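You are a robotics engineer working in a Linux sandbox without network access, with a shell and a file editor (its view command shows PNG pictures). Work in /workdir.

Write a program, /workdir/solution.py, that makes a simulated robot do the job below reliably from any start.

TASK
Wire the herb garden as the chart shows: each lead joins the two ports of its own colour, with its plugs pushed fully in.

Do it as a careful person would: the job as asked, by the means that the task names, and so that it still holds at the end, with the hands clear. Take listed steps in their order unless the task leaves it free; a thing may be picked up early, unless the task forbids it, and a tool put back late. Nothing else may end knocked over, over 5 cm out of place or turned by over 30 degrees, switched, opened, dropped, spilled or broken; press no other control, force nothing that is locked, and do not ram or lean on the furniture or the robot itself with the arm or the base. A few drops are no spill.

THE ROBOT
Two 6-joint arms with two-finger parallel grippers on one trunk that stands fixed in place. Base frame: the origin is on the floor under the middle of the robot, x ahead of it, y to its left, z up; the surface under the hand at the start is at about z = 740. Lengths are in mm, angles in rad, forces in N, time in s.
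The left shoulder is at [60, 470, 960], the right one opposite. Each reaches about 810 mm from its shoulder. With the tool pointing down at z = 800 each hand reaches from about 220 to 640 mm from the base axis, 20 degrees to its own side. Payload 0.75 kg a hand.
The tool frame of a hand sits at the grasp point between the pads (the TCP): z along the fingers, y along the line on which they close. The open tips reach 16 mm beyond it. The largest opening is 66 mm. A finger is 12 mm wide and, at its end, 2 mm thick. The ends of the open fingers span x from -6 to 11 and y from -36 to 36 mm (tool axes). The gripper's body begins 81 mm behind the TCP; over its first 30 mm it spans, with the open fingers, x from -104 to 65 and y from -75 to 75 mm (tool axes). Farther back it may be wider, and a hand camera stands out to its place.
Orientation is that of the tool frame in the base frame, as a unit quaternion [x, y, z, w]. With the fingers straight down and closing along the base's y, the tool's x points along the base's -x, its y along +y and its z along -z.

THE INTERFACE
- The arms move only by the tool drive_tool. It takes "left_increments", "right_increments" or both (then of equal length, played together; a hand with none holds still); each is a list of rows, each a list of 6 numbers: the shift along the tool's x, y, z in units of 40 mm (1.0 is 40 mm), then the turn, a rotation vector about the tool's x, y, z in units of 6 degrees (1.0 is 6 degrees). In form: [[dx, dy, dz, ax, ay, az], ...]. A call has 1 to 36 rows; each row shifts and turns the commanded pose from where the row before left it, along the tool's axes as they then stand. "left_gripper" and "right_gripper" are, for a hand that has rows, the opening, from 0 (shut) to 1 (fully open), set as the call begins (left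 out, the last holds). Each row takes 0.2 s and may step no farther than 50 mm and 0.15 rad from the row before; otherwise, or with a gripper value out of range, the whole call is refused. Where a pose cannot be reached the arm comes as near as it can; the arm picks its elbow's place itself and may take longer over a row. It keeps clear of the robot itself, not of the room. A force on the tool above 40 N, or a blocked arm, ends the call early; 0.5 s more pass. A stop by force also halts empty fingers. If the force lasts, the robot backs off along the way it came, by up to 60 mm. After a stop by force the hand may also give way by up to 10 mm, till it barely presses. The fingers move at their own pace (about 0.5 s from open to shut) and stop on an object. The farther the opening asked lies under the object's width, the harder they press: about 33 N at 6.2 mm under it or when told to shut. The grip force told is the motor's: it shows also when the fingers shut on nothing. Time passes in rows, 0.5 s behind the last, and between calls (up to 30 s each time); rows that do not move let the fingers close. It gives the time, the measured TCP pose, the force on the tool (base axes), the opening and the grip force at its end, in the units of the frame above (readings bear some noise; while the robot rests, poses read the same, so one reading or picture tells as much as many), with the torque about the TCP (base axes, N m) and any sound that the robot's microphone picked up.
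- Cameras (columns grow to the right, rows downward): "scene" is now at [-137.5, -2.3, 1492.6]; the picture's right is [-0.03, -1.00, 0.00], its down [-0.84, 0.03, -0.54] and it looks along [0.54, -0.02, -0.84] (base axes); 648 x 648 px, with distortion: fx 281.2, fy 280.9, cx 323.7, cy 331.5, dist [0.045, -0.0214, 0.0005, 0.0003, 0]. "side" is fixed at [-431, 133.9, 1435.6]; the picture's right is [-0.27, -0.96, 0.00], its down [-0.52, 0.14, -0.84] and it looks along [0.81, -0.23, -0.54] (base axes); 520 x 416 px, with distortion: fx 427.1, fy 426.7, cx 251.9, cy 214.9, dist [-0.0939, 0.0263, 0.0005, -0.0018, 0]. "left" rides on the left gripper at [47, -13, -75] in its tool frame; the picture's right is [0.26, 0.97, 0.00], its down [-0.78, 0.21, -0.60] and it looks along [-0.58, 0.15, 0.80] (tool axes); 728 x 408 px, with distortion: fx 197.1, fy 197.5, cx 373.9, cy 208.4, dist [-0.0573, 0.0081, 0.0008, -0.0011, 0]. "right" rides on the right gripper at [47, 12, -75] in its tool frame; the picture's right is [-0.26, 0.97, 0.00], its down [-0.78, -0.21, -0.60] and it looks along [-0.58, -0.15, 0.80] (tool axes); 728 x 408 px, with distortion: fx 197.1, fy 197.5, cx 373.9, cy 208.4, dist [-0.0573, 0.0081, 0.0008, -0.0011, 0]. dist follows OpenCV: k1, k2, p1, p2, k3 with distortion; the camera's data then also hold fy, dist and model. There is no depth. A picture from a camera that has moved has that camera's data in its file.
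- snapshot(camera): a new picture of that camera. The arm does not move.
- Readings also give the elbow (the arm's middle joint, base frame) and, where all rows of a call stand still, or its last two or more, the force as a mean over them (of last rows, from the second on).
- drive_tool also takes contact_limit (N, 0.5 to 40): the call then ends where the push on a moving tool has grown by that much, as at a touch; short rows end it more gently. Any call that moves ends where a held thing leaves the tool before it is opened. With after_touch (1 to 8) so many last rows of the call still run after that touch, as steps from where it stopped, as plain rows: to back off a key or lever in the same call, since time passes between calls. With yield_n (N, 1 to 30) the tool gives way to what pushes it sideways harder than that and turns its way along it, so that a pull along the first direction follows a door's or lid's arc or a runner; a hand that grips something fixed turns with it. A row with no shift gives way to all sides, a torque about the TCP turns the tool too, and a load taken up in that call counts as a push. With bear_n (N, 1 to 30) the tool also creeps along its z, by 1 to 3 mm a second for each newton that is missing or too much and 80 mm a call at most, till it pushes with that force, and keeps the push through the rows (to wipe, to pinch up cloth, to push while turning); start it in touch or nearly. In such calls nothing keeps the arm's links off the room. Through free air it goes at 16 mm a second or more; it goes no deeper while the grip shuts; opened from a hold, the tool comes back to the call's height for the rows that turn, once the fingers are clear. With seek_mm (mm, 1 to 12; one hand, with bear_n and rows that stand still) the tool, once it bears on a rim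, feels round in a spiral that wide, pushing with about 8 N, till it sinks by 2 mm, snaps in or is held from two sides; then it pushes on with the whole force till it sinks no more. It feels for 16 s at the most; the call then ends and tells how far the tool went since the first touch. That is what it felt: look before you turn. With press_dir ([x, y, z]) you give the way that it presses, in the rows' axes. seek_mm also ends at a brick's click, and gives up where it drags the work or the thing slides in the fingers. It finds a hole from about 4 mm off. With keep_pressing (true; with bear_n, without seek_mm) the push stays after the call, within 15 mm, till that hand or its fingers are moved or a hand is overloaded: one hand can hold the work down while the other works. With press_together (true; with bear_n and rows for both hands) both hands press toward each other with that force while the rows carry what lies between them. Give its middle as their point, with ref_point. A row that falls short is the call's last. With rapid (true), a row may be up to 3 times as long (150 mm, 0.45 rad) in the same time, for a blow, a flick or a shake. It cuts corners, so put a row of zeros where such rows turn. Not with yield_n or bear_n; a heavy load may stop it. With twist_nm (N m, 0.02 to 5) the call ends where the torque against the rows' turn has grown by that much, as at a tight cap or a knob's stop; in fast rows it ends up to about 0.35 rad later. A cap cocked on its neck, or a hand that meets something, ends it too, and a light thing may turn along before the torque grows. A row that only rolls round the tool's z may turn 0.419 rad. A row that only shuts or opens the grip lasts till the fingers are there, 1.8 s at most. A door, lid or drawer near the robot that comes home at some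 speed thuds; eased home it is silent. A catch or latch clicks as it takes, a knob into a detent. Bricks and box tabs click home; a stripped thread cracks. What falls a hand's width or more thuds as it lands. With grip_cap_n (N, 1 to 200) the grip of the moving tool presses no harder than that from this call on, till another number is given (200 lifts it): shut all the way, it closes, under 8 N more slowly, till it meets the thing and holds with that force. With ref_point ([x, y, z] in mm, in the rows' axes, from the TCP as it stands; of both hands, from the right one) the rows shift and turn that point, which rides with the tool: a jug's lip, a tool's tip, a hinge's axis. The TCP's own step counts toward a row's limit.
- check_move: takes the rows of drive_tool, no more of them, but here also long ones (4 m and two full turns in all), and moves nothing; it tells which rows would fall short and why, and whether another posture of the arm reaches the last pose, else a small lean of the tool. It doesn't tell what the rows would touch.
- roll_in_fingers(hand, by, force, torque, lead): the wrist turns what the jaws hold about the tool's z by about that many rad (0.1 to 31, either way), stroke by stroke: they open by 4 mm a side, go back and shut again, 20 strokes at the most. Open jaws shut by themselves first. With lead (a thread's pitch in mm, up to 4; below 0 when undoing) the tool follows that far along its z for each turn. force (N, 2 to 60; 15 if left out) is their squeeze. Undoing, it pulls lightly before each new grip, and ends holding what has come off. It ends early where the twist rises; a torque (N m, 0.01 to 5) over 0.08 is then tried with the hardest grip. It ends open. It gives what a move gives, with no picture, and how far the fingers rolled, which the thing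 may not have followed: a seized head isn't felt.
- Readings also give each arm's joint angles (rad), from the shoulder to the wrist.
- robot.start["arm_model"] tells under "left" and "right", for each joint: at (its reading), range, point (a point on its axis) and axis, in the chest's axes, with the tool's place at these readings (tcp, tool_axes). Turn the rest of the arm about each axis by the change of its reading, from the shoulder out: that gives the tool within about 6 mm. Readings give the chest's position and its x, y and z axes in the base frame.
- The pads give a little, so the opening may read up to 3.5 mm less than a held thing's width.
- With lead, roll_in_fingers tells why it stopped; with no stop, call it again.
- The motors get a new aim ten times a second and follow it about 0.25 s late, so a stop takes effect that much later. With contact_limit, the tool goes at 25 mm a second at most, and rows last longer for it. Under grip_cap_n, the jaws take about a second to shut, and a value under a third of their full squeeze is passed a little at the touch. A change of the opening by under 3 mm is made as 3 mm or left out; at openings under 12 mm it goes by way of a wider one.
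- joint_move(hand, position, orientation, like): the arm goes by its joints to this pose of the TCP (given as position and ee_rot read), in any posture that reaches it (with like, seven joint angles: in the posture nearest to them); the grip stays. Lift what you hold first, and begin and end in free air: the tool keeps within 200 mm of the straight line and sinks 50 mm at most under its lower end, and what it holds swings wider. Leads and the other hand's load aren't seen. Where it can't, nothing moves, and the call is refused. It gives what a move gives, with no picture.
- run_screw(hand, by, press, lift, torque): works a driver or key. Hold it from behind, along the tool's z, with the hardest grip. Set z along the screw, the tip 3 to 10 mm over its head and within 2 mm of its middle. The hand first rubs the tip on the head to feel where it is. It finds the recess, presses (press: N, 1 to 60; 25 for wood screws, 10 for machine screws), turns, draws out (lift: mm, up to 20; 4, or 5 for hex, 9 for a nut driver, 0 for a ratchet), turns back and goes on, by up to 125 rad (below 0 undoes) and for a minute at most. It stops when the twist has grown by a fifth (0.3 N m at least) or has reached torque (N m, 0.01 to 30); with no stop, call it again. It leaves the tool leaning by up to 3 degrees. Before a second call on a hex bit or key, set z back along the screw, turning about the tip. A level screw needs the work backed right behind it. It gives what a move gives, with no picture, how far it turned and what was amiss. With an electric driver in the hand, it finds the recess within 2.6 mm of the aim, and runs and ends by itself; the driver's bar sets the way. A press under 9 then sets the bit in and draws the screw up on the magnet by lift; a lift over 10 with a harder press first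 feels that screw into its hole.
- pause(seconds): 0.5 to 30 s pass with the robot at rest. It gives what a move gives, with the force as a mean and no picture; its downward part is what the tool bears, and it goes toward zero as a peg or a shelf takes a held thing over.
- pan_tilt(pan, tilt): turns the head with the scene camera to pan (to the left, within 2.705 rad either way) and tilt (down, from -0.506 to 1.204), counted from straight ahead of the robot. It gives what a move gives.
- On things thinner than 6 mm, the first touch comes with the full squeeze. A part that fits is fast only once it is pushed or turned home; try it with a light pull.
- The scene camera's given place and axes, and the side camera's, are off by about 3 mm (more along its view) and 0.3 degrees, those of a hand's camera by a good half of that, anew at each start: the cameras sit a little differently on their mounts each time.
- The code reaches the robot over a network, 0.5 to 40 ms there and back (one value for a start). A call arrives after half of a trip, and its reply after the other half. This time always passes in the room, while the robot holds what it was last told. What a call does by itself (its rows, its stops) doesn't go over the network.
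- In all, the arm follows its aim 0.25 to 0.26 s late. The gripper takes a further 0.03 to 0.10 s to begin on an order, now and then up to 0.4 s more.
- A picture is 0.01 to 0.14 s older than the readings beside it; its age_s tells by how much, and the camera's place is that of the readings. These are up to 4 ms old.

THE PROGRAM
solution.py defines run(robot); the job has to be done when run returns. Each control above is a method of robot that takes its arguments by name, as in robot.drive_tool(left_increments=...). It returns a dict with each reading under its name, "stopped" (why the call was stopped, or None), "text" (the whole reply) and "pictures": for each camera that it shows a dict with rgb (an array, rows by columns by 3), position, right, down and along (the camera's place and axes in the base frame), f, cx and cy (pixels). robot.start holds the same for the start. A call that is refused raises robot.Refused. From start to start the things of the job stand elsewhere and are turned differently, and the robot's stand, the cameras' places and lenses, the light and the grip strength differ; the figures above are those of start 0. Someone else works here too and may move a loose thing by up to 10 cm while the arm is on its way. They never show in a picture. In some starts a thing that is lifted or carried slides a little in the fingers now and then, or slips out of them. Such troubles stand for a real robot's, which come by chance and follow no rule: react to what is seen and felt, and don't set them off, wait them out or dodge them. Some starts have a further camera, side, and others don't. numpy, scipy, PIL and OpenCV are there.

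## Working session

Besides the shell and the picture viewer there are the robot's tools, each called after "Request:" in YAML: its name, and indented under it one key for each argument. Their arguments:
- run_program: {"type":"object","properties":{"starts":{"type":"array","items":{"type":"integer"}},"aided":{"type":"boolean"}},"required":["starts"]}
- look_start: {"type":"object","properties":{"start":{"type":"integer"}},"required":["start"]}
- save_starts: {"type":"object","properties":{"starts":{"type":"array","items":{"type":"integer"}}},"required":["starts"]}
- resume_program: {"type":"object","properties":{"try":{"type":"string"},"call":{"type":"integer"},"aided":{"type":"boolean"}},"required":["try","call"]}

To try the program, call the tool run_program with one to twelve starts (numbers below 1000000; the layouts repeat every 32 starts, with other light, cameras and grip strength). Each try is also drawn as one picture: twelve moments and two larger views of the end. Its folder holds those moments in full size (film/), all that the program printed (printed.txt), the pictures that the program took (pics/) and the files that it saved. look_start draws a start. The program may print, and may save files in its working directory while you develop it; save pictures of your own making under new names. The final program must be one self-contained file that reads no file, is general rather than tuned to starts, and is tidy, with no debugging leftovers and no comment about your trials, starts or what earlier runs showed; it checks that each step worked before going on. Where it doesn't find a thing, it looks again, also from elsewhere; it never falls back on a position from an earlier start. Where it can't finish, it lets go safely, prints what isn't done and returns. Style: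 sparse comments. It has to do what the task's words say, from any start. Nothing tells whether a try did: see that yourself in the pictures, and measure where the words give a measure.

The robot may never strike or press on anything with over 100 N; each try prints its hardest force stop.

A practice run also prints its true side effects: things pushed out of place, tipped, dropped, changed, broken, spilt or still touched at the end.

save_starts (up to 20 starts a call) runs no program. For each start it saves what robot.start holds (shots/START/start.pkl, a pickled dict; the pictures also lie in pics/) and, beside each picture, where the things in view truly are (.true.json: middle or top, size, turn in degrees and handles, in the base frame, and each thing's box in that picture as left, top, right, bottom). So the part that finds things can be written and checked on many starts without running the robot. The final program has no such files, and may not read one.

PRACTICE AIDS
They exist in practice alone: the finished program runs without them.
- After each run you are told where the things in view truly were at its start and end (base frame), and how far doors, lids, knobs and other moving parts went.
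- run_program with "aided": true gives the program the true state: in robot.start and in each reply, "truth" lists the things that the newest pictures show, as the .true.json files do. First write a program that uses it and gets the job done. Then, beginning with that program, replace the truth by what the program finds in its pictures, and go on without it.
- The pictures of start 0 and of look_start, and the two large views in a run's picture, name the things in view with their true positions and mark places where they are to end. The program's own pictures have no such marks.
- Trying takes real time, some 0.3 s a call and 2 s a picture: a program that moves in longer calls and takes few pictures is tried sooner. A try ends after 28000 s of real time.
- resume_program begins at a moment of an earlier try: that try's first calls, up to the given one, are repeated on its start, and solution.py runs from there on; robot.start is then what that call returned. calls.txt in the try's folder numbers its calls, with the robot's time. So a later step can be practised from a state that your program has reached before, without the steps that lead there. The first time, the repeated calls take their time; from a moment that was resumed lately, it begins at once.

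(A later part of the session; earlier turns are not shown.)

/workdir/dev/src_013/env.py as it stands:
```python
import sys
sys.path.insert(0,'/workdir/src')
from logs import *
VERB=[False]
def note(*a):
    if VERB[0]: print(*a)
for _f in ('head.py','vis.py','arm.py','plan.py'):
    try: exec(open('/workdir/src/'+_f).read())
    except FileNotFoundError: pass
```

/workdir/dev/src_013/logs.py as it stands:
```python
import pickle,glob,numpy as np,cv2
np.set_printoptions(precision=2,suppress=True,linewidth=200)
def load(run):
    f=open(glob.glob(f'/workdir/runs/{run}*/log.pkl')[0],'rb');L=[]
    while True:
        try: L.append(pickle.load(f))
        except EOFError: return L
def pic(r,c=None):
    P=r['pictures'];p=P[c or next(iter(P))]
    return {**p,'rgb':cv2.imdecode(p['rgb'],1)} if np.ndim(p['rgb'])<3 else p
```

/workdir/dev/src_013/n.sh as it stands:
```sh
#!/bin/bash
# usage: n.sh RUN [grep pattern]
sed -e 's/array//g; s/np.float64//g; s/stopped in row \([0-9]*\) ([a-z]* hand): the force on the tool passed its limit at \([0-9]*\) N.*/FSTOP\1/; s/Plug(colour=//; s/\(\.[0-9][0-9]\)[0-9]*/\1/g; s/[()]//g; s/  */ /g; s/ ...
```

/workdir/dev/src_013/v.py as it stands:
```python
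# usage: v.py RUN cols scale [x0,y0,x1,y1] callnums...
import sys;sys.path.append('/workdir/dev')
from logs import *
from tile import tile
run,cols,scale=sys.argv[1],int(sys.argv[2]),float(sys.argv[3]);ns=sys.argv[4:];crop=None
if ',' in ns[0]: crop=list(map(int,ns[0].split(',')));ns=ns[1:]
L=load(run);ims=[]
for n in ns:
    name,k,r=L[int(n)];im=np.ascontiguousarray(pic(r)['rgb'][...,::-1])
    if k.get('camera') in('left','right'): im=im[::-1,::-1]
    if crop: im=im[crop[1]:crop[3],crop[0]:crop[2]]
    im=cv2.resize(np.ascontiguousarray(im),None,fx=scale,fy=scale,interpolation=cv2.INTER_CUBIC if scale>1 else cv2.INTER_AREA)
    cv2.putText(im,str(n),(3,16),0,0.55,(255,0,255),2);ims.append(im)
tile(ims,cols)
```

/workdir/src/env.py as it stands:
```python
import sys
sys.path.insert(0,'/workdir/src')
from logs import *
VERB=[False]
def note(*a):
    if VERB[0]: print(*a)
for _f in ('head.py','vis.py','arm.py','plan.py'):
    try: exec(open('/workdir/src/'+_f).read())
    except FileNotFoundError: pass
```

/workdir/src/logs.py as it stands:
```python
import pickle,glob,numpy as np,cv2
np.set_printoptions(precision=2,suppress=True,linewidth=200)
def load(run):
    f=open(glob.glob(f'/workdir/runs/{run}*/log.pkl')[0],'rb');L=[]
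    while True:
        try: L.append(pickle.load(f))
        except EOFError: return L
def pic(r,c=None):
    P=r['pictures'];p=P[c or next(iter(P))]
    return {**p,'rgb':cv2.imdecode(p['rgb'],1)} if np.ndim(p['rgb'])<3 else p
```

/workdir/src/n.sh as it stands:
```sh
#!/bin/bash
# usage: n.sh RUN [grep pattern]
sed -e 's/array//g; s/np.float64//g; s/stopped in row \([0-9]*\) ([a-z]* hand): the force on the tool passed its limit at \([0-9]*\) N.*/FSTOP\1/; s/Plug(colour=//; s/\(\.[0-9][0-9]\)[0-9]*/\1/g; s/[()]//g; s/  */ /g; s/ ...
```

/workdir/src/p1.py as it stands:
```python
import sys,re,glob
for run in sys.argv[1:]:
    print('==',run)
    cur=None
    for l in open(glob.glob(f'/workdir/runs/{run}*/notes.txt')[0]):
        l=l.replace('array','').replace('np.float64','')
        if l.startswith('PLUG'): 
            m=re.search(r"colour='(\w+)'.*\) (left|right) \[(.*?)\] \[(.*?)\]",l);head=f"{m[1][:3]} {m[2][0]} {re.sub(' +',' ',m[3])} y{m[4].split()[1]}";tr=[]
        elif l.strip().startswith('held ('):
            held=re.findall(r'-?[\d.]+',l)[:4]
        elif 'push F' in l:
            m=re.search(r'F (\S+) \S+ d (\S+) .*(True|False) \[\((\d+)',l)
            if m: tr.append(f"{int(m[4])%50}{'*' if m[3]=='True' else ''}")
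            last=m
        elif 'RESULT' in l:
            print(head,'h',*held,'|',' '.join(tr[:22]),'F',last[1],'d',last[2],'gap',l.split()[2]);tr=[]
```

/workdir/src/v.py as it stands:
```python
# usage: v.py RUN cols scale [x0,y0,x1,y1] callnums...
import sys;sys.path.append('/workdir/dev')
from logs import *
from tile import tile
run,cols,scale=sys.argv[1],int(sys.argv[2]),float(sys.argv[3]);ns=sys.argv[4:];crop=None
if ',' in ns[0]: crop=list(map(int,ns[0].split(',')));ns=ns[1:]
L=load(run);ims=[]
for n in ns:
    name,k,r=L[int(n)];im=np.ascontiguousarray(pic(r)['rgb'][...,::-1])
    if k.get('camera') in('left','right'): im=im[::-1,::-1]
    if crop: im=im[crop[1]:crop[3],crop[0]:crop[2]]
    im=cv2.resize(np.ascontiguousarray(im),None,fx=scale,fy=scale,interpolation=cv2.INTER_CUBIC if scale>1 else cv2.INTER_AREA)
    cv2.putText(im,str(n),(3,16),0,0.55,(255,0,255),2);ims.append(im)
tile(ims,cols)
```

```bash
cd /workdir; for s in 3 4 5 6; do echo == $s; W=150 src/n.sh 019_start$s 'PLUG|MOVE|FAIL|RESULT|VISIT|SEARCH|TROUBLE'; done
```

```text
== 3
PLUG 'red', centre=[397.5, 257. , 747. ], yaw=1.73, dip=0.0 left [30. 0. 0.] [558. 250. 782.] 0.00 t 7.60
 RESULT red 2.61 True [551, 250, 782, 92, 90] t 84.90
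PLUG 'red', centre=[503. , -255.5, 747. ], yaw=5.05, dip=0.0 right [37. 0. 18.] [558. -58. 782.] 1.46 t 91.60
 RESULT red 0.79 True [551, -58, 782, 89, 90] t 155.00
PLUG 'green', centre=[423. , -121.5, 747. ], yaw=4.71, dip=0.0 right [25. 0. 0.] [558. -290. 782.] 1.43 t 163.00
 RESULT green 1.02 True [551, -290, 782, 92, 90] t 224.30
PLUG 'green', centre=[434.5, 24.5, 747. ], yaw=1.38, dip=0.0 right [30. 0. 0.] [558. -184. 782.] 0.00 t 231.00
 RESULT green 7.29 False [544, -184, 782, 86, 90] t 312.60
 RESULT green 0.31 True [551, -184, 782, 95, 91] t 332.20
PLUG 'blue', centre=[489., 66., 747.], yaw=0.88, dip=0.0 right [37. 0. 12.] [558. -98. 782.] 1.01 t 339.40
 RESULT blue -0.00 True [551, -100, 782, 85, 90] t 407.10
PLUG 'blue', centre=[411. , -471.5, 747. ], yaw=4.71, dip=0.0 right [30. 0. -12.] [558. -380. 782.] 0.00 t 415.00
 RESULT blue 1.31 True [551, -380, 782, 128, 91] t 474.00
PLUG 'orange', centre=[337.5, -360.5, 747. ], yaw=4.79, dip=0.0 right [30. 0. 18.] [558. -478. 782.] 0.00 t 480.50
 RESULT orange -0.34 True [551, -480, 782, 90, 90] t 552.90
PLUG 'orange', centre=[334.5, 31.5, 747. ], yaw=1.49, dip=0.0 right [30. 0. 6.] [558. -140. 782.] 0.00 t 559.50
 RESULT orange 0.46 True [551, -142, 782, 90, 90] t 633.90
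PLUG 'yellow', centre=[419., -394., 747.], yaw=4.55, dip=0.0 right [37. 0. 18.] [558. -16. 782.] 0.00 t 640.90
 RESULT yellow 0.90 True [551, -16, 782, 89, 90] t 702.50
MOVE 'yellow', centre=[429., 16., 747.], yaw=1.65, dip=0.0 right [15. 0. 0.] t 710.40
MOVE 'yellow', centre=[375. , 65.5, 747. ], yaw=2.01, dip=0.0 left [15. 0. 0.] t 748.00
PLUG 'yellow', centre=[419., 94., 747.], yaw=1.75, dip=0.0 left [25. -15. -12.] [558. 116. 782.] 10.09 t 791.00
 RESULT yellow 0.84 True [551, 115, 782, 90, 90] t 860.30
== 4
PLUG 'yellow', centre=[407. , 137.5, 747. ], yaw=1.49, dip=0.0 left [30. 0. 0.] [510. 170. 782.] 0.00 t 12.40
 RESULT yellow 1.76 True [501, 165, 782, 90, 90] t 81.30
PLUG 'yellow', centre=[382.5, -161. , 747. ], yaw=4.97, dip=0.0 left [37. 8. -18.] [510. 36. 782.] 4.94 t 88.60
 FAIL yellow no entry
VISIT yellow [510. 36. 782.] False
 RESULT yellow 7.75 False [493, 34, 782, 92, 91] t 167.70
 RESULT yellow 1.21 True [501, 34, 782, 89, 89] t 191.70
PLUG 'red', centre=[373. , 314.5, 747. ], yaw=1.75, dip=0.0 left [30. 0. 6.] [510. 304. 782.] 0.00 t 200.10
 RESULT red 2.20 True [501, 300, 782, 90, 90] t 263.30
PLUG 'red', centre=[449. , -203.5, 747. ], yaw=4.97, dip=0.0 right [37. 0. 18.] [510. -4. 782.] 1.25 t 270.40
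 RESULT red 0.85 True [501, -8, 782, 89, 90] t 348.40
PLUG 'green', centre=[363. , -179.5, 747. ], yaw=4.79, dip=0.0 right [30. 0. 0.] [510. -236. 782.] 0.00 t 356.10
 RESULT green 1.68 True [501, -240, 782, 88, 90] t 425.50
PLUG 'orange', centre=[359. , -373.5, 747. ], yaw=4.71, dip=0.0 right [30. 0. -12.] [510. -428. 782.] 0.00 t 432.80
 FAIL orange unseen
PLUG 'blue', centre=[321. , -423.5, 747. ], yaw=4.71, dip=0.0 right [30. 0. -6.] [510. -326. 782.] 0.00 t 457.90
 RESULT blue -0.27 True [501, -330, 782, 83, 91] t 519.90
PLUG 'green', centre=[355., 75., 747.], yaw=1.83, dip=0.0 right [30. 0. 0.] [510. -130. 782.] 0.00 t 527.20
 FAIL green turned
PLUG 'green', centre=[353.5, 76.5, 747. ], yaw=1.34, dip=0.0 right [30. 0. 0.] [510. -130. 782.] 0.00 t 549.60
 RESULT green 2.12 False [498, -134, 782, 89, 90] t 640.50
 RESULT green 0.10 True [501, -134, 782, 94, 91] t 658.80
PLUG 'blue', centre=[311. , 125.5, 747. ], yaw=1.49, dip=0.0 right [30. 0. 18.] [510. -48. 782.] 0.00 t 666.20
 RESULT blue 0.83 True [501, -50, 782, 96, 91] t 732.90
PLUG 'orange', centre=[360.5, -374. , 747. ], yaw=4.79, dip=0.0 right [30. 0. -12.] [510. -428. 782.] 0.00 t 741.00
 FAIL orange unseen
PLUG 'orange', centre=[360.5, -373. , 747. ], yaw=4.79, dip=0.0 right [30. 0. -12.] [510. -428. 782.] 0.00 t 759.70
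 RESULT orange -0.24 True [501, -430, 782, 88, 90] t 815.20
PLUG 'orange', centre=[333.5, 105.5, 747. ], yaw=1.65, dip=0.0 right [30. 0. 6.] [510. -88. 782.] 0.00 t 822.10
 RESULT orange 0.49 True [501, -92, 782, 3, 91] t 888.60
== 5
PLUG 'red', centre=[449. , 291.5, 747. ], yaw=1.49, dip=0.0 left [30. -8. 6.] [514. 304. 782.] 3.07 t 8.50
 RESULT red 0.04 True [501, 300, 782, 90, 90] t 78.00
PLUG 'yellow', centre=[403., 127., 747.], yaw=1.57, dip=0.0 left [30. 0. 0.] [514. 168. 782.] 0.00 t 85.30
 RESULT yellow 0.88 True [501, 165, 782, 88, 90] t 147.00
PLUG 'red', centre=[391., -209., 747.], yaw=4.71, dip=0.0 right [37. 0. 18.] [514. -6. 782.] 0.00 t 154.00
 RESULT red 1.05 True [501, -8, 782, 89, 90] t 214.40
PLUG 'green', centre=[367. , -125.5, 747. ], yaw=4.71, dip=0.0 right [30. 0. 0.] [514. -238. 782.] 0.00 t 222.60
 RESULT green 1.46 True [501, -240, 782, 95, 91] t 289.70
PLUG 'green', centre=[338.5, 70. , 747. ], yaw=1.49, dip=0.0 right [30. 0. 0.] [514. -130. 782.] 0.00 t 296.50
 RESULT green 0.51 True [501, -134, 782, 94, 90] t 362.80
MOVE 'blue', centre=[467.5, -421.5, 747. ], yaw=4.71, dip=0.0 right [0. 18. 0.] t 370.30
PLUG 'blue', centre=[376. , -437.5, 747. ], yaw=4.63, dip=0.0 right [30. 0. -6.] [514. -328. 782.] 0.00 t 412.30
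 RESULT blue 0.59 True [501, -330, 782, 83, 91] t 482.90
PLUG 'orange', centre=[356.5, -393.5, 747. ], yaw=4.71, dip=0.0 right [30. 0. -12.] [514. -430. 782.] 0.00 t 489.80
 RESULT orange -0.29 True [501, -430, 782, 104, 91] t 552.90
PLUG 'blue', centre=[303.5, 73. , 747. ], yaw=2.01, dip=0.0 right [30. 0. 18.] [514. -46. 782.] 0.00 t 559.40
 RESULT blue 0.75 True [501, -50, 782, 87, 90] t 638.40
MOVE 'orange', centre=[436.5, -432.5, 747. ], yaw=2.79, dip=0.0 right [0. 0. 0.] t 645.40
 FAIL orange turned
PLUG 'orange', centre=[436.5, -432.5, 747. ], yaw=0.00, dip=0.0 right [37. -8. 0.] [514. -90. 782.] 4.30 t 663.90
 FAIL orange moved
PLUG 'orange', centre=[436.5, -432.5, 747. ], yaw=0.00, dip=0.0 right [37. -8. 0.] [514. -90. 782.] 4.30 t 683.40
 FAIL orange unseen
PLUG 'orange', centre=[246., -381., 747.], yaw=2.71, dip=0.0 right [25. 0. 12.] [514. -90. 782.] 2.61 t 696.70
 FAIL orange unseen
PLUG 'yellow', centre=[389., -161., 747.], yaw=4.71, dip=0.0 left [37. 15. -18.] [514. 38. 782.] 7.53 t 715.90
 FAIL yellow missed
MOVE 'orange', centre=[472. , -449.5, 747. ], yaw=3.14, dip=0.0 right [-15. 10. 0.] t 755.50
 FAIL orange turned
PLUG 'orange', centre=[472. , -449.5, 747. ], yaw=-0.00, dip=0.0 right [37. -8. 0.] [514. -90. 782.] 4.41 t 773.50
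 FAIL orange unseen
MOVE 'yellow', centre=[395. , -160.5, 747. ], yaw=4.71, dip=0.0 right [15. 0. 0.] t 787.70
PLUG 'yellow', centre=[385. , -98.5, 747. ], yaw=4.97, dip=0.0 left [30. 0. -18.] [514. 38. 782.] 0.00 t 835.20
 RESULT yellow 1.01 True [501, 34, 782, 89, 90] t 882.90
PLUG 'orange', centre=[337., 108., 747.], yaw=1.91, dip=0.0 right [30. 0. 6.] [514. -90. 782.] 0.00 t 890.50
 FAIL orange unseen
MOVE 'orange', centre=[344., 72., 747.], yaw=4.89, dip=0.0 left [15. 0. 0.] t 902.60
 FAIL orange unseen
PLUG 'orange', centre=[337., 108., 747.], yaw=1.91, dip=0.0 right [30. 0. 6.] [514. -90. 782.] 0.00 t 912.50
 FAIL orange unseen
MOVE 'orange', centre=[350. , 67.5, 747. ], yaw=5.05, dip=0.0 left [15. 0. 0.] t 924.60
 FAIL orange unseen
PLUG 'orange', centre=[337., 108., 747.], yaw=1.91, dip=0.0 right [30. 0. 6.] [514. -90. 782.] 0.00 t 934.10
 FAIL orange unseen
MOVE 'orange', centre=[350. , 67.5, 747. ], yaw=5.05, dip=0.0 left [15. 0. 0.] t 946.10
 FAIL orange unseen
SEARCH
PLUG 'orange', centre=[417.5, -458. , 747. ], yaw=5.83, dip=0.0 right [30. 0. 6.] [514. -90. 782.] 0.27 t 972.90
 FAIL orange unseen
SEARCH
PLUG 'orange', centre=[245. , -383.5, 747. ], yaw=2.79, dip=0.0 right [30. 0. 6.] [514. -90. 782.] 0.00 t 1000.90
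 FAIL orange unseen
SEARCH
PLUG 'orange', centre=[353.5, -434. , 747. ], yaw=2.87, dip=0.0 right [30. 8. 6.] [514. -90. 782.] 3.66 t 1037.40
 FAIL orange unseen
SEARCH
PLUG 'orange', centre=[412. , -454.5, 747. ], yaw=5.83, dip=0.0 right [30. 0. 6.] [514. -90. 782.] 0.09 t 1071.30
 FAIL orange unseen
SEARCH
== 6
MOVE 'red', centre=[479.5, 307.5, 747. ], yaw=1.57, dip=0.0 left [0. -26. 0.] t 7.50
MOVE 'red', centre=[478.5, -241.5, 747. ], yaw=4.71, dip=0.0 right [0. 34. 0.] t 58.50
PLUG 'green', centre=[355. , -151.5, 747. ], yaw=4.26, dip=0.0 right [30. -8. 0.] [504. -286. 782.] 3.07 t 118.80
 RESULT green 0.67 True [501, -290, 782, 86, 91] t 185.10
PLUG 'green', centre=[415. , 31.5, 747. ], yaw=0.94, dip=0.0 right [30. 0. 0.] [504. -182. 782.] 0.00 t 192.40
 RESULT green 8.68 False [492, -184, 782, 90, 90] t 276.40
 RESULT green 0.59 True [501, -184, 782, 90, 91] t 303.40
PLUG 'red', centre=[408.5, 155. , 747. ], yaw=1.22, dip=0.0 left [30. 0. 0.] [504. 252. 782.] 0.00 t 310.80
 RESULT red 0.65 True [501, 250, 782, 90, 90] t 376.00
MOVE 'yellow', centre=[452.5, 18. , 747. ], yaw=1.49, dip=0.0 left [0. -18. 0.] t 383.30
PLUG 'yellow', centre=[364.5, 38. , 747. ], yaw=0.96, dip=0.0 left [25. 0. 0.] [504. 118. 782.] 2.98 t 429.80
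 RESULT yellow 2.25 True [501, 115, 782, 92, 90] t 487.60
PLUG 'yellow', centre=[404.5, -221.5, 747. ], yaw=4.97, dip=0.0 right [30. 0. 18.] [504. -14. 782.] 0.00 t 494.40
 RESULT yellow 1.15 True [501, -16, 782, 89, 90] t 561.20
PLUG 'red', centre=[406. , -161.5, 747. ], yaw=5.05, dip=0.0 right [30. 0. 18.] [504. -54. 782.] 0.00 t 568.70
 FAIL red no entry
VISIT green [504. -182. 782.] True
 RESULT green 0.46 True [501, -184, 782, 89, 90] t 761.70
PLUG 'blue', centre=[363., -422., 747.], yaw=4.79, dip=0.0 right [30. 0. -12.] [504. -376. 782.] 0.00 t 769.00
 RESULT blue 0.66 True [501, -380, 782, 92, 90] t 829.80
PLUG 'blue', centre=[380.5, 123.5, 747. ], yaw=1.41, dip=0.0 right [37. 0. 0.] [504. -98. 782.] 1.21 t 837.10
 RESULT blue None False [495, -100, 782, 91, 90] t 1049.90
VISIT blue [504. -98. 782.] False
 RESULT blue 6.85 False [495, -100, 782, 91, 90] t 1065.50
 RESULT blue 4.05 False [496, -100, 782, 91, 91] t 1114.80
 RESULT blue None False [496, -100, 782, 91, 91] t 1162.40
VISIT blue [504. -98. 782.] False
 RESULT blue 6.21 False [496, -100, 782, 91, 91] t 1179.70
 RESULT blue None False [496, -100, 782, 91, 91] t 1231.10
VISIT blue [504. -98. 782.] False
 RESULT blue None False [496, -100, 782, 91, 91] t 1248.20
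MOVE 'red', centre=[458.5, -104.5, 747. ], yaw=3.58, dip=0.0 right [-15. 0. 0.] t 1256.10
MOVE 'orange', centre=[477. , -28.5, 747. ], yaw=1.49, dip=0.0 right [30. -26. 0.] t 1321.00
 FAIL orange unseen
MOVE 'orange', centre=[476. , -62.5, 747. ], yaw=4.71, dip=0.0 left [15. 34. 0.] t 1334.10
 FAIL orange unseen
MOVE 'orange', centre=[477. , -28.5, 747. ], yaw=1.49, dip=0.0 right [30. -26. 0.] t 1347.10
 FAIL orange unseen
MOVE 'orange', centre=[476. , -62.5, 747. ], yaw=4.71, dip=0.0 left [15. 34. 0.] t 1360.40
 FAIL orange unseen
MOVE 'orange', centre=[485., 113., 747.], yaw=1.30, dip=0.0 left [30. -26. 0.] t 1373.90
 FAIL orange unseen
MOVE 'orange', centre=[477. , -28.5, 747. ], yaw=1.49, dip=0.0 right [30. -26. 0.] t 1393.00
 FAIL orange unseen
MOVE 'orange', centre=[474.5, -58.5, 747. ], yaw=4.63, dip=0.0 left [15. 26. 0.] t 1406.30
 FAIL orange unseen
MOVE 'orange', centre=[488., 111., 747.], yaw=1.12, dip=0.0 left [30. -26. 0.] t 1419.70
 FAIL orange unseen
PLUG 'red', centre=[400. , -148.5, 747. ], yaw=5.59, dip=0.0 right [30. 0. 18.] [504. -54. 782.] 0.00 t 1438.20
 FAIL red no entry
VISIT blue [504. -376. 782.] True
 RESULT blue 1.12 True [501, -380, 782, 93, 90] t 1516.00
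PLUG 'red', centre=[323. , -118.5, 747. ], yaw=1.46, dip=0.0 right [30. 0. 18.] [504. -54. 782.] 0.55 t 1523.20
 RESULT red 5.30 False [495, -58, 782, 83, 89] t 1616.00
 RESULT red 5.09 False [496, -58, 782, 86, 89] t 1663.00
 RESULT red 5.83 False [495, -58, 782, 86, 89] t 1718.60
VISIT red [504. -54. 782.] True
 RESULT red 5.66 False [495, -58, 782, 86, 89] t 1733.90
 RESULT red 4.92 False [496, -58, 782, 107, 89] t 1777.10
 RESULT red 3.79 False [497, -58, 782, 90, 90] t 1823.90
VISIT red [504. -54. 782.] True
 RESULT red 4.56 False [497, -58, 782, 90, 90] t 1839.20
 RESULT red 3.42 False [497, -58, 782, 92, 90] t 1884.60
 RESULT red 4.04 False [497, -58, 782, 91, 90] t 1938.10
```

View /workdir/runs/019_start6/film.png

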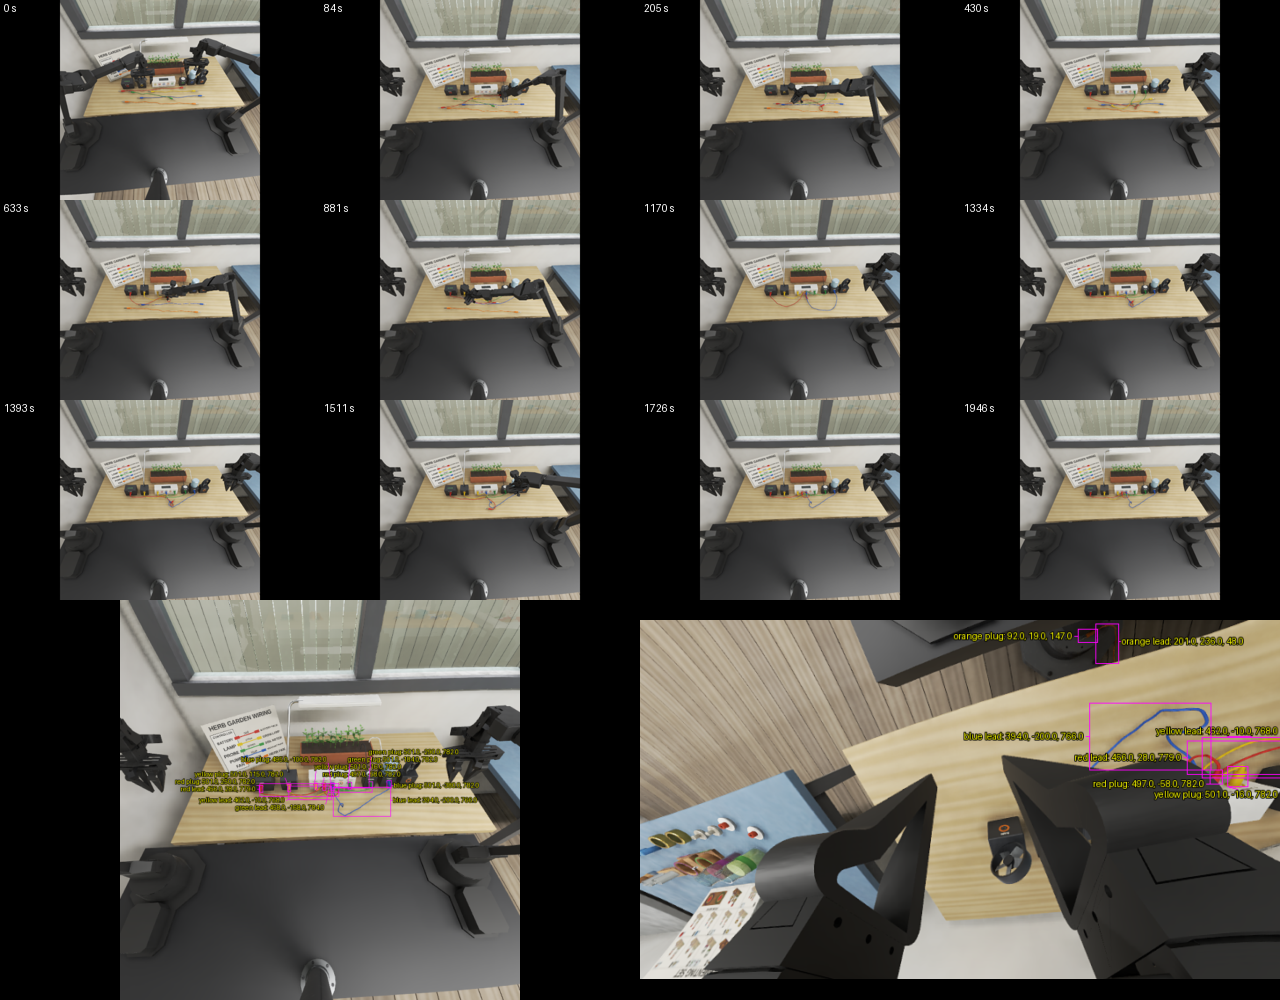

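```bash
cd /workdir/src; for s in 5 6; do W=60 ./n.sh 019_start$s 'pic.*scene' | awk '{printf "%s ",$2}'; echo; done; python3 v.py 019_start6 3 1.6 170,260,440,400 $(W=60 ./n.sh 019_start6 'pic.*scene' | awk '{printf "%s ",$2}' | cut -d' ' -f2-16)
```

```text
6 7 59 110 160 217 268 306 363 414 469 477 491 499 509 540 548 556 592 634 641 648 655 662 669 676 697 721 742 763 
6 7 45 84 136 213 264 304 354 411 542 551 600 740 812 856 869 904 912 920 928 936 944 952 960 968 1018 1027 1149 1213 
```

View /workdir/dev/v.png

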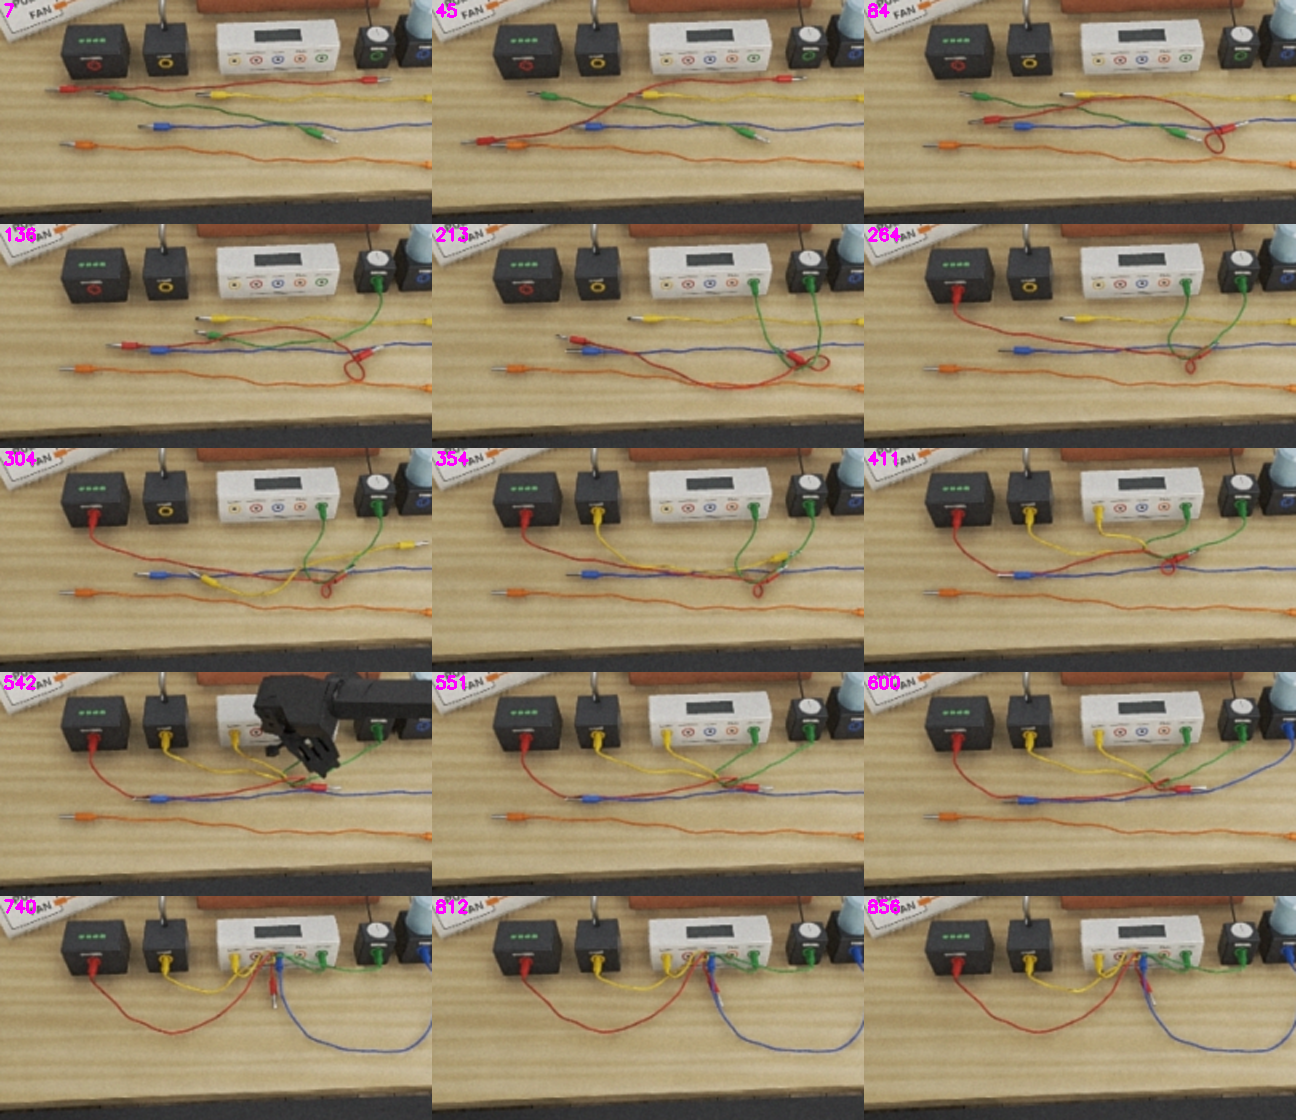

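```bash
cd /workdir/src; python3 v.py 019_start5 3 1.25 190,270,530,400 7 59 110 160 217 268 306 363 414 469 540 634; cat > q1.py <<'E'
from env import *
import sys
L=load(sys.argv[1]);a,b=int(sys.argv[2]),int(sys.argv[3]);arm=sys.argv[4];cols=sys.argv[5:]
for n in range(a,b):
    name,k,r=L[n]
    if 'truth' not in r or arm+'_position' not in r: continue
    out=[]
    for c in cols:
        for t in r['truth']:
            if t['name']==c+' lead': out.append((c[0],np.array(t['corners']).astype(int)[:,:2].tolist(),int(t['top_z'])))
    print(n,round(r['time']),np.array(r[arm+'_position']).round(),round(r[arm+'_opening']),*out)
E
python3 q1.py 019_start5 424 445 right blue orange | cut -c1-220
```

```text
424 579 [299.  62. 803.] 29 ('b', [[304, 53], [304, 53], [395, -326], [469, -330]], 783) ('o', [[281, 85], [281, 85], [450, -427], [469, -430]], 782)
426 580 [299.  64. 782.] 29 ('b', [[304, 53], [304, 53], [395, -326], [469, -330]], 783) ('o', [[281, 85], [281, 85], [450, -427], [469, -430]], 782)
429 581 [301.  63. 776.] 22 ('b', [[304, 53], [304, 53], [395, -326], [469, -330]], 783) ('o', [[281, 85], [281, 85], [450, -427], [469, -430]], 782)
430 582 [302.  63. 772.] 22 ('b', [[304, 53], [304, 53], [395, -326], [469, -330]], 783) ('o', [[281, 85], [281, 85], [450, -427], [469, -430]], 782)
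431 583 [301.  63. 769.] 22 ('b', [[304, 53], [304, 53], [395, -326], [469, -330]], 783) ('o', [[281, 85], [281, 85], [450, -427], [469, -430]], 782)
432 584 [301.  62. 765.] 22 ('b', [[304, 53], [304, 53], [395, -326], [469, -330]], 783) ('o', [[281, 85], [281, 85], [450, -427], [469, -430]], 782)
433 585 [302.  64. 763.] 22 ('b', [[305, 54], [305, 54], [395, -326], [469, -330]], 783) ('o', [[281, 84], [281, 84], [450, -427], [469, -430]], 782)
434 586 [303.  64. 761.] 22 ('b', [[307, 55], [307, 55], [395, -326], [469, -330]], 783) ('o', [[281, 84], [281, 84], [450, -427], [469, -430]], 782)
435 587 [303.  65. 761.] 22 ('b', [[307, 55], [307, 55], [395, -326], [469, -330]], 783) ('o', [[281, 84], [281, 84], [450, -427], [469, -430]], 782)
436 587 [303.  65. 761.] 22 ('b', [[307, 55], [307, 55], [395, -326], [469, -330]], 783) ('o', [[281, 84], [281, 84], [450, -427], [469, -430]], 782)
437 588 [303.  65. 761.] 13 ('b', [[307, 56], [307, 56], [395, -326], [469, -330]], 783) ('o', [[469, -430], [221, -371], [225, -480], [469, -430]], 783)
438 590 [305.  64. 800.] 13 ('b', [[309, 55], [309, 55], [399, -326], [469, -330]], 786) ('o', [[212, -386], [192, -410], [469, -430], [469, -430]], 783)
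439 591 [306.  63. 828.] 13 ('b', [[310, 54], [310, 54], [400, -324], [469, -330]], 814) ('o', [[469, -430], [213, -399], [192, -499], [469, -430]], 783)
441 598 [389. -58. 829.] 13 ('b', [[374, -50], [324, -45], [399, -323], [469, -330]], 818) ('o', [[213, -375], [214, -378], [469, -430], [469, -430]], 783)
442 600 [413. -57. 794.] 13 ('b', [[398, -49], [332, -34], [395, -321], [469, -330]], 784) ('o', [[216, -373], [214, -378], [469, -430], [469, -430]], 783)
443 601 [430. -58. 789.] 13 ('b', [[415, -50], [345, -27], [395, -321], [469, -330]], 783) ('o', [[216, -373], [214, -378], [469, -430], [469, -430]], 783)
444 602 [445. -59. 787.] 13 ('b', [[430, -50], [356, -24], [385, -312], [469, -330]], 783) ('o', [[216, -373], [214, -378], [469, -430], [469, -430]], 783)
```

View /workdir/dev/v.png

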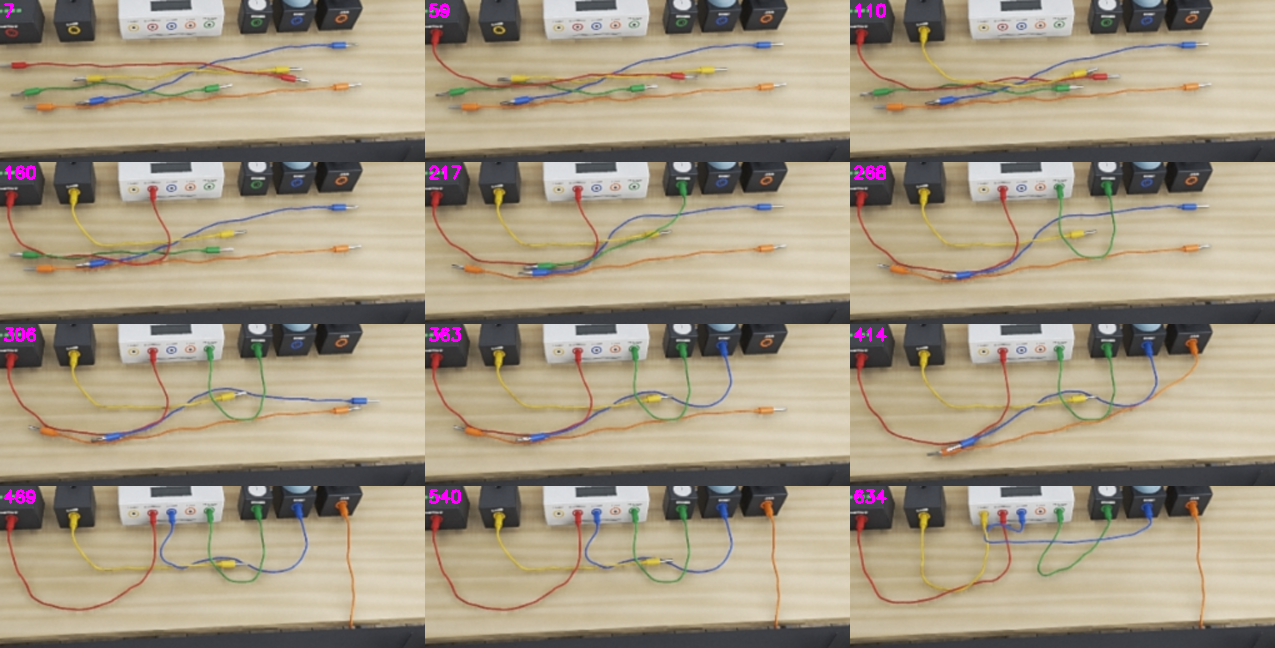

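```bash
cd /workdir/src; cat > q2.py <<'E'
from env import *
import sys
L=load(sys.argv[1]);a,b=int(sys.argv[2]),int(sys.argv[3]);arm=sys.argv[4];cols=sys.argv[5:]
for n in range(a,b):
    name,k,r=L[n]
    if 'truth' not in r or arm+'_position' not in r: continue
    R=Rotation.from_quat(r[arm+'_ee_rot']).as_matrix()
    out=[(np.array(t['corners']).astype(int)[:,:2].tolist(),int(t['top_z'])) for t in r['truth'] if t['name']==cols[0]+' lead']
    print(n,len(k.get(arm+'_increments',[])),np.array(r[arm+'_position']).round(),round(r[arm+'_opening']),'yaw',round(np.degrees(np.arctan2(-R[0,1],R[1,1]))),np.array(r[arm+'_joint angles']).round(1),*out)
E
python3 q2.py 019_start6 66 84 right red | cut -c1-200;  W=200 ./n.sh 019_start6 'spot'
```

```text
66 4 [ 460. -257.  796.] 12 yaw -89 [ 0.6  0.4  0.   2.1 -1.2  0.3 -3. ] ([[362, 288], [362, 288], [459, -221], [459, -221]], 785)
67 5 [ 380. -256.  828.] 12 yaw -90 [ 0.8  0.2  0.   2.3 -1.2  0.4 -2.8] ([[366, 290], [366, 290], [378, -220], [378, -220]], 816)
68 36 [ 368. -255.  827.] 13 yaw 38 [ 0.8  0.3  0.   2.1 -0.4  0.7  0.4] ([[405, 162], [335, -285], [364, -282], [405, 162]], 808)
69 20 [ 361. -255.  828.] 13 yaw -90 [0.6 0.3 0.  2.  0.  0.8 2.2] ([[413, 163], [340, -213], [394, -216], [413, 163]], 813)
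70 3 [ 361. -256.  786.] 13 yaw -90 [0.6 0.4 0.  2.  0.  0.7 2.2] ([[408, 162], [332, -213], [390, -218], [408, 162]], 771)
71 5 [ 361. -254.  771.] 12 yaw -90 [0.6 0.4 0.  2.  0.  0.7 2.2] ([[405, 162], [326, -213], [388, -218], [405, 162]], 757)
72 1 [ 360. -254.  769.] 12 yaw -90 [0.6 0.5 0.  2.  0.  0.7 2.2] ([[405, 162], [325, -214], [387, -218], [405, 162]], 755)
73 2 [ 360. -255.  766.] 12 yaw -90 [0.6 0.5 0.  2.  0.  0.7 2.2] ([[404, 162], [322, -216], [385, -217], [404, 162]], 751)
74 2 [ 362. -255.  764.] 12 yaw -90 [0.6 0.5 0.  2.  0.  0.6 2.2] ([[404, 162], [324, -216], [387, -215], [404, 162]], 751)
75 2 [ 363. -254.  762.] 12 yaw -90 [0.6 0.5 0.  2.  0.  0.6 2.2] ([[403, 162], [325, -215], [384, -216], [403, 162]], 755)
76 2 [ 363. -254.  762.] 12 yaw -90 [0.6 0.5 0.  2.  0.  0.6 2.2] ([[403, 162], [326, -215], [384, -216], [403, 162]], 755)
77 1 [ 363. -254.  762.] 12 yaw -90 [0.6 0.5 0.  2.  0.  0.6 2.2] ([[403, 162], [326, -215], [384, -216], [403, 162]], 755)
78 2 [ 364. -254.  762.] 23 yaw -90 [ 0.6  0.5  0.   2.  -0.   0.6  2.2] ([[403, 162], [315, -226], [372, -217], [403, 162]], 750)
79 5 [ 364. -253.  802.] 23 yaw -90 [0.6 0.4 0.  2.  0.  0.8 2.2] ([[403, 162], [315, -227], [372, -217], [403, 162]], 750)
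80 2 [ 364. -252.  829.] 23 yaw -90 [0.6 0.3 0.  2.  0.  0.8 2.2] ([[403, 162], [315, -227], [372, -217], [403, 162]], 750)
81 2 [ 363. -252.  869.] 23 yaw -90 [0.6 0.2 0.  2.  0.  0.9 2.2] ([[403, 162], [315, -227], [372, -217], [403, 162]], 750)
82 25 [ 291. -485. 1030.] 23 yaw 0 [-0.1 -0.3  0.   2.  -0.   1.6 -0.1] ([[403, 162], [315, -227], [372, -217], [403, 162]], 750)
83 0 [ 291. -485. 1031.] 23 yaw 0 [-0.1 -0.3  0.   2.  -0.   1.6 -0.1] ([[403, 162], [315, -227], [372, -217], [403, 162]], 750)
 spot 3.53, 'red', centre=[362., 310., 747.], yaw=1.57, dip=0.0
 spot 4.60, 'red', centre=[362., -250., 747.], yaw=-1.57, dip=0.0
 spot 5.45, 'yellow', centre=[362., 20., 747.], yaw=0.78, dip=0.0
 spot 2.72, 'red', centre=[362., -170., 747.], yaw=-1.17, dip=0.0
 spot 4.14, 'red', centre=[362., -120., 747.], yaw=-1.57, dip=0.0
```

```bash
cd /workdir/src; python3 p1.py 019_start3 019_start4 019_start5 | cut -c1-200; W=200 ./n.sh 019_start4 | awk '/PLUG .yellow., centre=.382/,/VISIT/' | grep -vE 'track|down|pic|ring|lying|skew|held fit'
```

```text
== 019_start3
red l 30. 0. 0. y250. h 0.1 -0.1 16.5 28.7 | 32 34 36 37 39 41 41 43 45 48 1* 1* 1* F 24.00 d 35.62 gap 2.61
red r 37. 0. 18. y-58. h 0.1 -0.1 16.5 28.7 | 33 37 40 41 42 46 0* 1* 1* F 15.00 d 29.66 gap 0.79
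gre r 25. 0. 0. y-290. h 7.6 -1.3 17.5 24.2 | 34 39 41 43 46 1* 1* 1* F 12.00 d 32.49 gap 1.02
gre r 30. 0. 0. y-184. h 16.5 -0.5 10.3 29.8 | 33 39 42 44 44 44 44 44 44 44 44 44 44 44 44 44 F 33 d 23.14 gap 7.29
gre r 30. 0. 0. y-184. h 16.5 -0.5 10.3 29.8 | 45 48 1* 1* F 6.00 d 31.12 gap 0.31
blu r 37. 0. 12. y-98. h 5.6 -1.1 17.1 36.2 | 36 39 40 41 43 45 48 1* 1* 1* F 15.00 d 31.48 gap -0.00
blu r  30. 0. -12. y-380. h 1.9 -1. 18.4 26.0 | 36 40 42 45 48 0* 1* 1* F 9.00 d 29.22 gap 1.31
ora r 30. 0. 18. y-478. h -0.1 -1.4 19.3 22.5 | 31 35 38 42 45 47 48 1* 1* F 9.00 d 32.08 gap -0.34
ora r 30. 0. 6. y-140. h 0.1 -2. 21.4 25.8 | 32 35 38 39 40 41 42 44 46 49* 1* 1* F 18.00 d 38.88 gap 0.46
yel r 37. 0. 18. y-16. h 9.6 -0.9 14.2 33.5 | 35 40 41 43 48 1* 1* F 12.00 d 28.23 gap 0.90
yel l  25. -15. -12. y116. h -0.6 -0.4 13.9 23.2 | 32 35 39 40 41 43 46 48 1* 1* F 12.00 d 29.35 gap 0.84
== 019_start4
yel l 30. 0. 0. y170. h -2.1 1.5 21.3 26.2 | 33 35 38 40 41 42 44 47 49* 1* 1* F 15.00 d 33.86 gap 1.76
yel l  37. 8. -18. y36. h 6.9 1.5 15.1 37.5 | 31 33 36 39 41 42 43 F 9.00 d 31.54 gap 7.75
yel l  37. 8. -18. y36. h 6.9 1.5 15.1 37.5 | 45 46 47 49* 1* 1* F 15.00 d 30.45 gap 1.21
red l 30. 0. 6. y304. h 0.8 1.6 16.2 30.8 | 33 36 39 40 42 44 47 1* 1* 1* F 15.00 d 31.36 gap 2.20
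red r 37. 0. 18. y-4. h 0.9 -1.5 21.3 30.2 | 31 36 39 40 42 46 0* 1* 1* F 15.00 d 35.15 gap 0.85
gre r 30. 0. 0. y-236. h 2. -1. 21.8 26.5 | 32 35 38 39 40 40 41 43 45 47 1* 1* 1* F 18.00 d 37.51 gap 1.68
blu r 30. 0. -6. y-326. h 0.6 -1.2 17.1 28.8 | 35 39 41 42 44 47 1* 1* 1* F 15.00 d 32.64 gap -0.27
gre r 30. 0. 0. y-130. h 9.3 -1.4 13.1 30.9 | 33 38 40 41 42 44 46 47 47 47 48 48 48 48 48 48 48 F 33 d 29.56 gap 2.12
gre r 30. 0. 0. y-130. h 9.3 -1.4 13.1 30.9 | 49 0* 1* 1* F 15.00 d 32.27 gap 0.10
blu r 30. 0. 18. y-48. h 3.3 -1.4 17.1 29.0 | 31 38 41 43 45 47 0* 1* 1* F 9.00 d 33.36 gap 0.83
ora r  30. 0. -12. y-428. h -0.8 -1.1 19.5 27.8 | 35 39 41 44 46 48 0* 1* 1* F 12.00 d 31.63 gap -0.24
ora r 30. 0. 6. y-88. h 1.6 -1.6 19.6 28.5 | 32 38 40 41 42 46 1* 1* 1* F 18.00 d 36.38 gap 0.49
== 019_start5
red l 30. -8. 6. y304. h 0.9 -2. 16.5 31.0 | 34 37 39 40 40 41 43 47 1* 1* 1* F 15.00 d 38.70 gap 0.04
yel l 30. 0. 0. y168. h 7.9 -1.9 14.3 24.0 | 36 39 40 41 41 44 47 0* 1* F 15.00 d 31.51 gap 0.88
red r 37. 0. 18. y-6. h -2. -0.3 19.2 34.5 | 34 38 41 42 45 0* 1* 1* F 12.00 d 31.90 gap 1.05
gre r 30. 0. 0. y-238. h 1.6 -0.6 15.8 24.7 | 34 38 40 41 44 48 1* 1* F 12.00 d 32.45 gap 1.46
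gre r 30. 0. 0. y-130. h 0.8 -0.3 14.7 29.5 | 35 38 40 40 41 45 0* 1* 1* F 18.00 d 32.33 gap 0.51
blu r 30. 0. -6. y-328. h 2.5 -0.1 15.1 25.3 | 36 39 41 43 46 1* 1* 1* F 12.00 d 31.82 gap 0.59
ora r  30. 0. -12. y-430. h -1.8 -0.4 17.3 28.5 | 33 37 40 41 42 44 46 49 1* 1* F 12.00 d 34.53 gap -0.29
blu r 30. 0. 18. y-46. h -5.9 0.4 17.2 22.7 | 33 36 39 40 40 41 42 45 48 1* 1* 1* F 21.00 d 37.09 gap 0.75
yel l  30. 0. -18. y38. h 7.3 -1.8 12.7 30.0 | 35 40 44 48 1* 1* F 6.00 d 32.48 gap 1.01
PLUG 'yellow', centre=[382.5, -161. , 747. ], yaw=4.97, dip=0.0 left [37. 8. -18.] [510. 36. 782.] 4.94 t 88.60
 mouth [511.6 32.3 780.8] [1.6 -3.7 -1.2]
 fingers blocked 57.88 at 3 12.50 9.50 covered 0.00 dip 1.48
 touch [-2.7 3.7 -0.8] [9.4 -16.2 -5.3]
 shut 12.80 [5.6 1.2 20.3]
 held None 12.80 [380, -173, 817, 13, 89] [5.6 1.2 20.3] 37.00
 aim -26 [-0.5 -0.2 -1.2] [0. 0. 0.] [-6.8 10.6 4.3] [441, 35, 785, 81, 88]
 aim -12 [-0.6 -0.8 -0.2] [0. 0.1 0.7] [-9. 11. 5.] [455, 35, 784, 81, 88]
 held [6.9, 1.5, 15.1], 37.5 12.80 [455, 35, 784, 81, 88] [5.6 1.2 20.3] 37.00
 aim -3 [-0.7 0.2 -0.1] [0. 0.6 0.9] [-8.3 10.7 4.3] [467, 34, 782, 81, 88]
 aim 8 [-3.3 -0.8 -1.4] [0. 0.5 0.9] [-8.7 9.8 5. ] [475, 33, 781, 99, 92]
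 push F 6.00 21.71 d 10.62 g 5.95 [1.4 2.3] [-7.6 8.1 -6.3] False [481, 35, 784, 74, 86]
 push F 6.00 21.71 d 12.83 g 2.21 [1.8 2.4] [-9.7 7.4 -12.7] False [483, 35, 783, 80, 88]
 push F 6.00 21.71 d 16.00 g 3.17 [2.4 3.4] [-4.3 1.3 -11.9] False [486, 35, 782, 84, 89]
 push F 6.00 21.71 d 18.73 g 2.73 [2.3 3.5] [-5.1 1.9 -13. ] False [489, 35, 782, 85, 89]
 push F 6.00 21.71 d 20.43 g 1.70 [2.2 3.6] [-4.7 3.2 -13. ] False [491, 34, 782, 85, 89]
 push F 9.00 21.71 d 22.58 g 2.15 [2.5 4.9] [-11.5 8.2 -6.3] False [492, 34, 782, 87, 89]
 CUT left stopped in row 3 left hand: the held thing left the tool; the commanded pose is now the measured one []
 push F 9.00 21.71 d 31.54 g 8.96 [10.9 9.6] [-1.1 0.9 -1.6] False [493, 34, 782, 92, 91]
 held None 0.00 [] [6.9 1.5 15.1] 37.25
 FAIL yellow no entry
VISIT yellow [510. 36. 782.] False
```

```bash
cd /workdir/src; W=200 ./n.sh 019_start4 | awk '/PLUG .orange/,/FAIL|fingers/' | grep -E 'PLUG|lying|pic|FAIL|finger'|head -32
```

```text
PLUG 'orange', centre=[359. , -373.5, 747. ], yaw=4.71, dip=0.0 right [30. 0. -12.] [510. -428. 782.] 0.00 t 432.80
 pic 304 right
 pic 306 right
 pic 310 right
 lying 0.92 [361.5 -371. 747. ] 270.00 [360.8, -378.1, 743.8], [-0., -1., -0.], 0.71
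 pic 312 right
 lying 0.97 [359.8 -377.6 743.8] 270.00 [360.3, -376.7, 743.3], [0., -1., -0.], 0.71
 pic 314 right
 lying 0.91 [360.3 -357.2 743.3] 270.00 [361.8, -357.4, 741.2], [-0.2, -1. , 0.1], 0.18
 FAIL orange unseen
PLUG 'orange', centre=[360.5, -374. , 747. ], yaw=4.79, dip=0.0 right [30. 0. -12.] [510. -428. 782.] 0.00 t 741.00
 pic 512 right
 lying 0.89 [361.5 -371.5 747. ] 270.00 [361.2, -379.1, 742.6], [0. , -1. , -0.1], 0.70
 pic 514 right
 lying 0.86 [358.7 -380.1 742.6] 270.00 [360.3, -377.4, 743.2], [0., -1., 0.], 0.68
 pic 516 right
 lying 0.83 [360.3 -371.4 743.2] 270.00 [359.9, -377.9, 742.1], [0., -1., 0.], 0.31
 FAIL orange unseen
PLUG 'orange', centre=[360.5, -373. , 747. ], yaw=4.79, dip=0.0 right [30. 0. -12.] [510. -428. 782.] 0.00 t 759.70
 pic 524 right
 lying 0.92 [361.5 -370.5 747. ] 270.00 [361.6, -378.6, 743.7], [0., -1., -0.], 0.75
 pic 526 right
 lying 0.91 [359.1 -378.1 743.7] 270.00 [360.4, -377.8, 742.5], [0., -1., 0.], 0.76
 pic 528 right
 lying 0.94 [360.4 -371.8 742.5] 270.00 [360.1, -376.3, 743.3], [0. , -1. , -0.1], 0.56
 fingers blocked 0.00 at 0 12.50 12.50 covered 0.00 dip 4.11
PLUG 'orange', centre=[333.5, 105.5, 747. ], yaw=1.65, dip=0.0 right [30. 0. 6.] [510. -88. 782.] 0.00 t 822.10
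 pic 568 right
 pic 570 right
 pic 574 right
 lying 1.24 [327. 106.5 747. ] 85.42 [327.6, 110.6, 739.6], [0. , 1. , -0.1], 0.90
 pic 576 right
```

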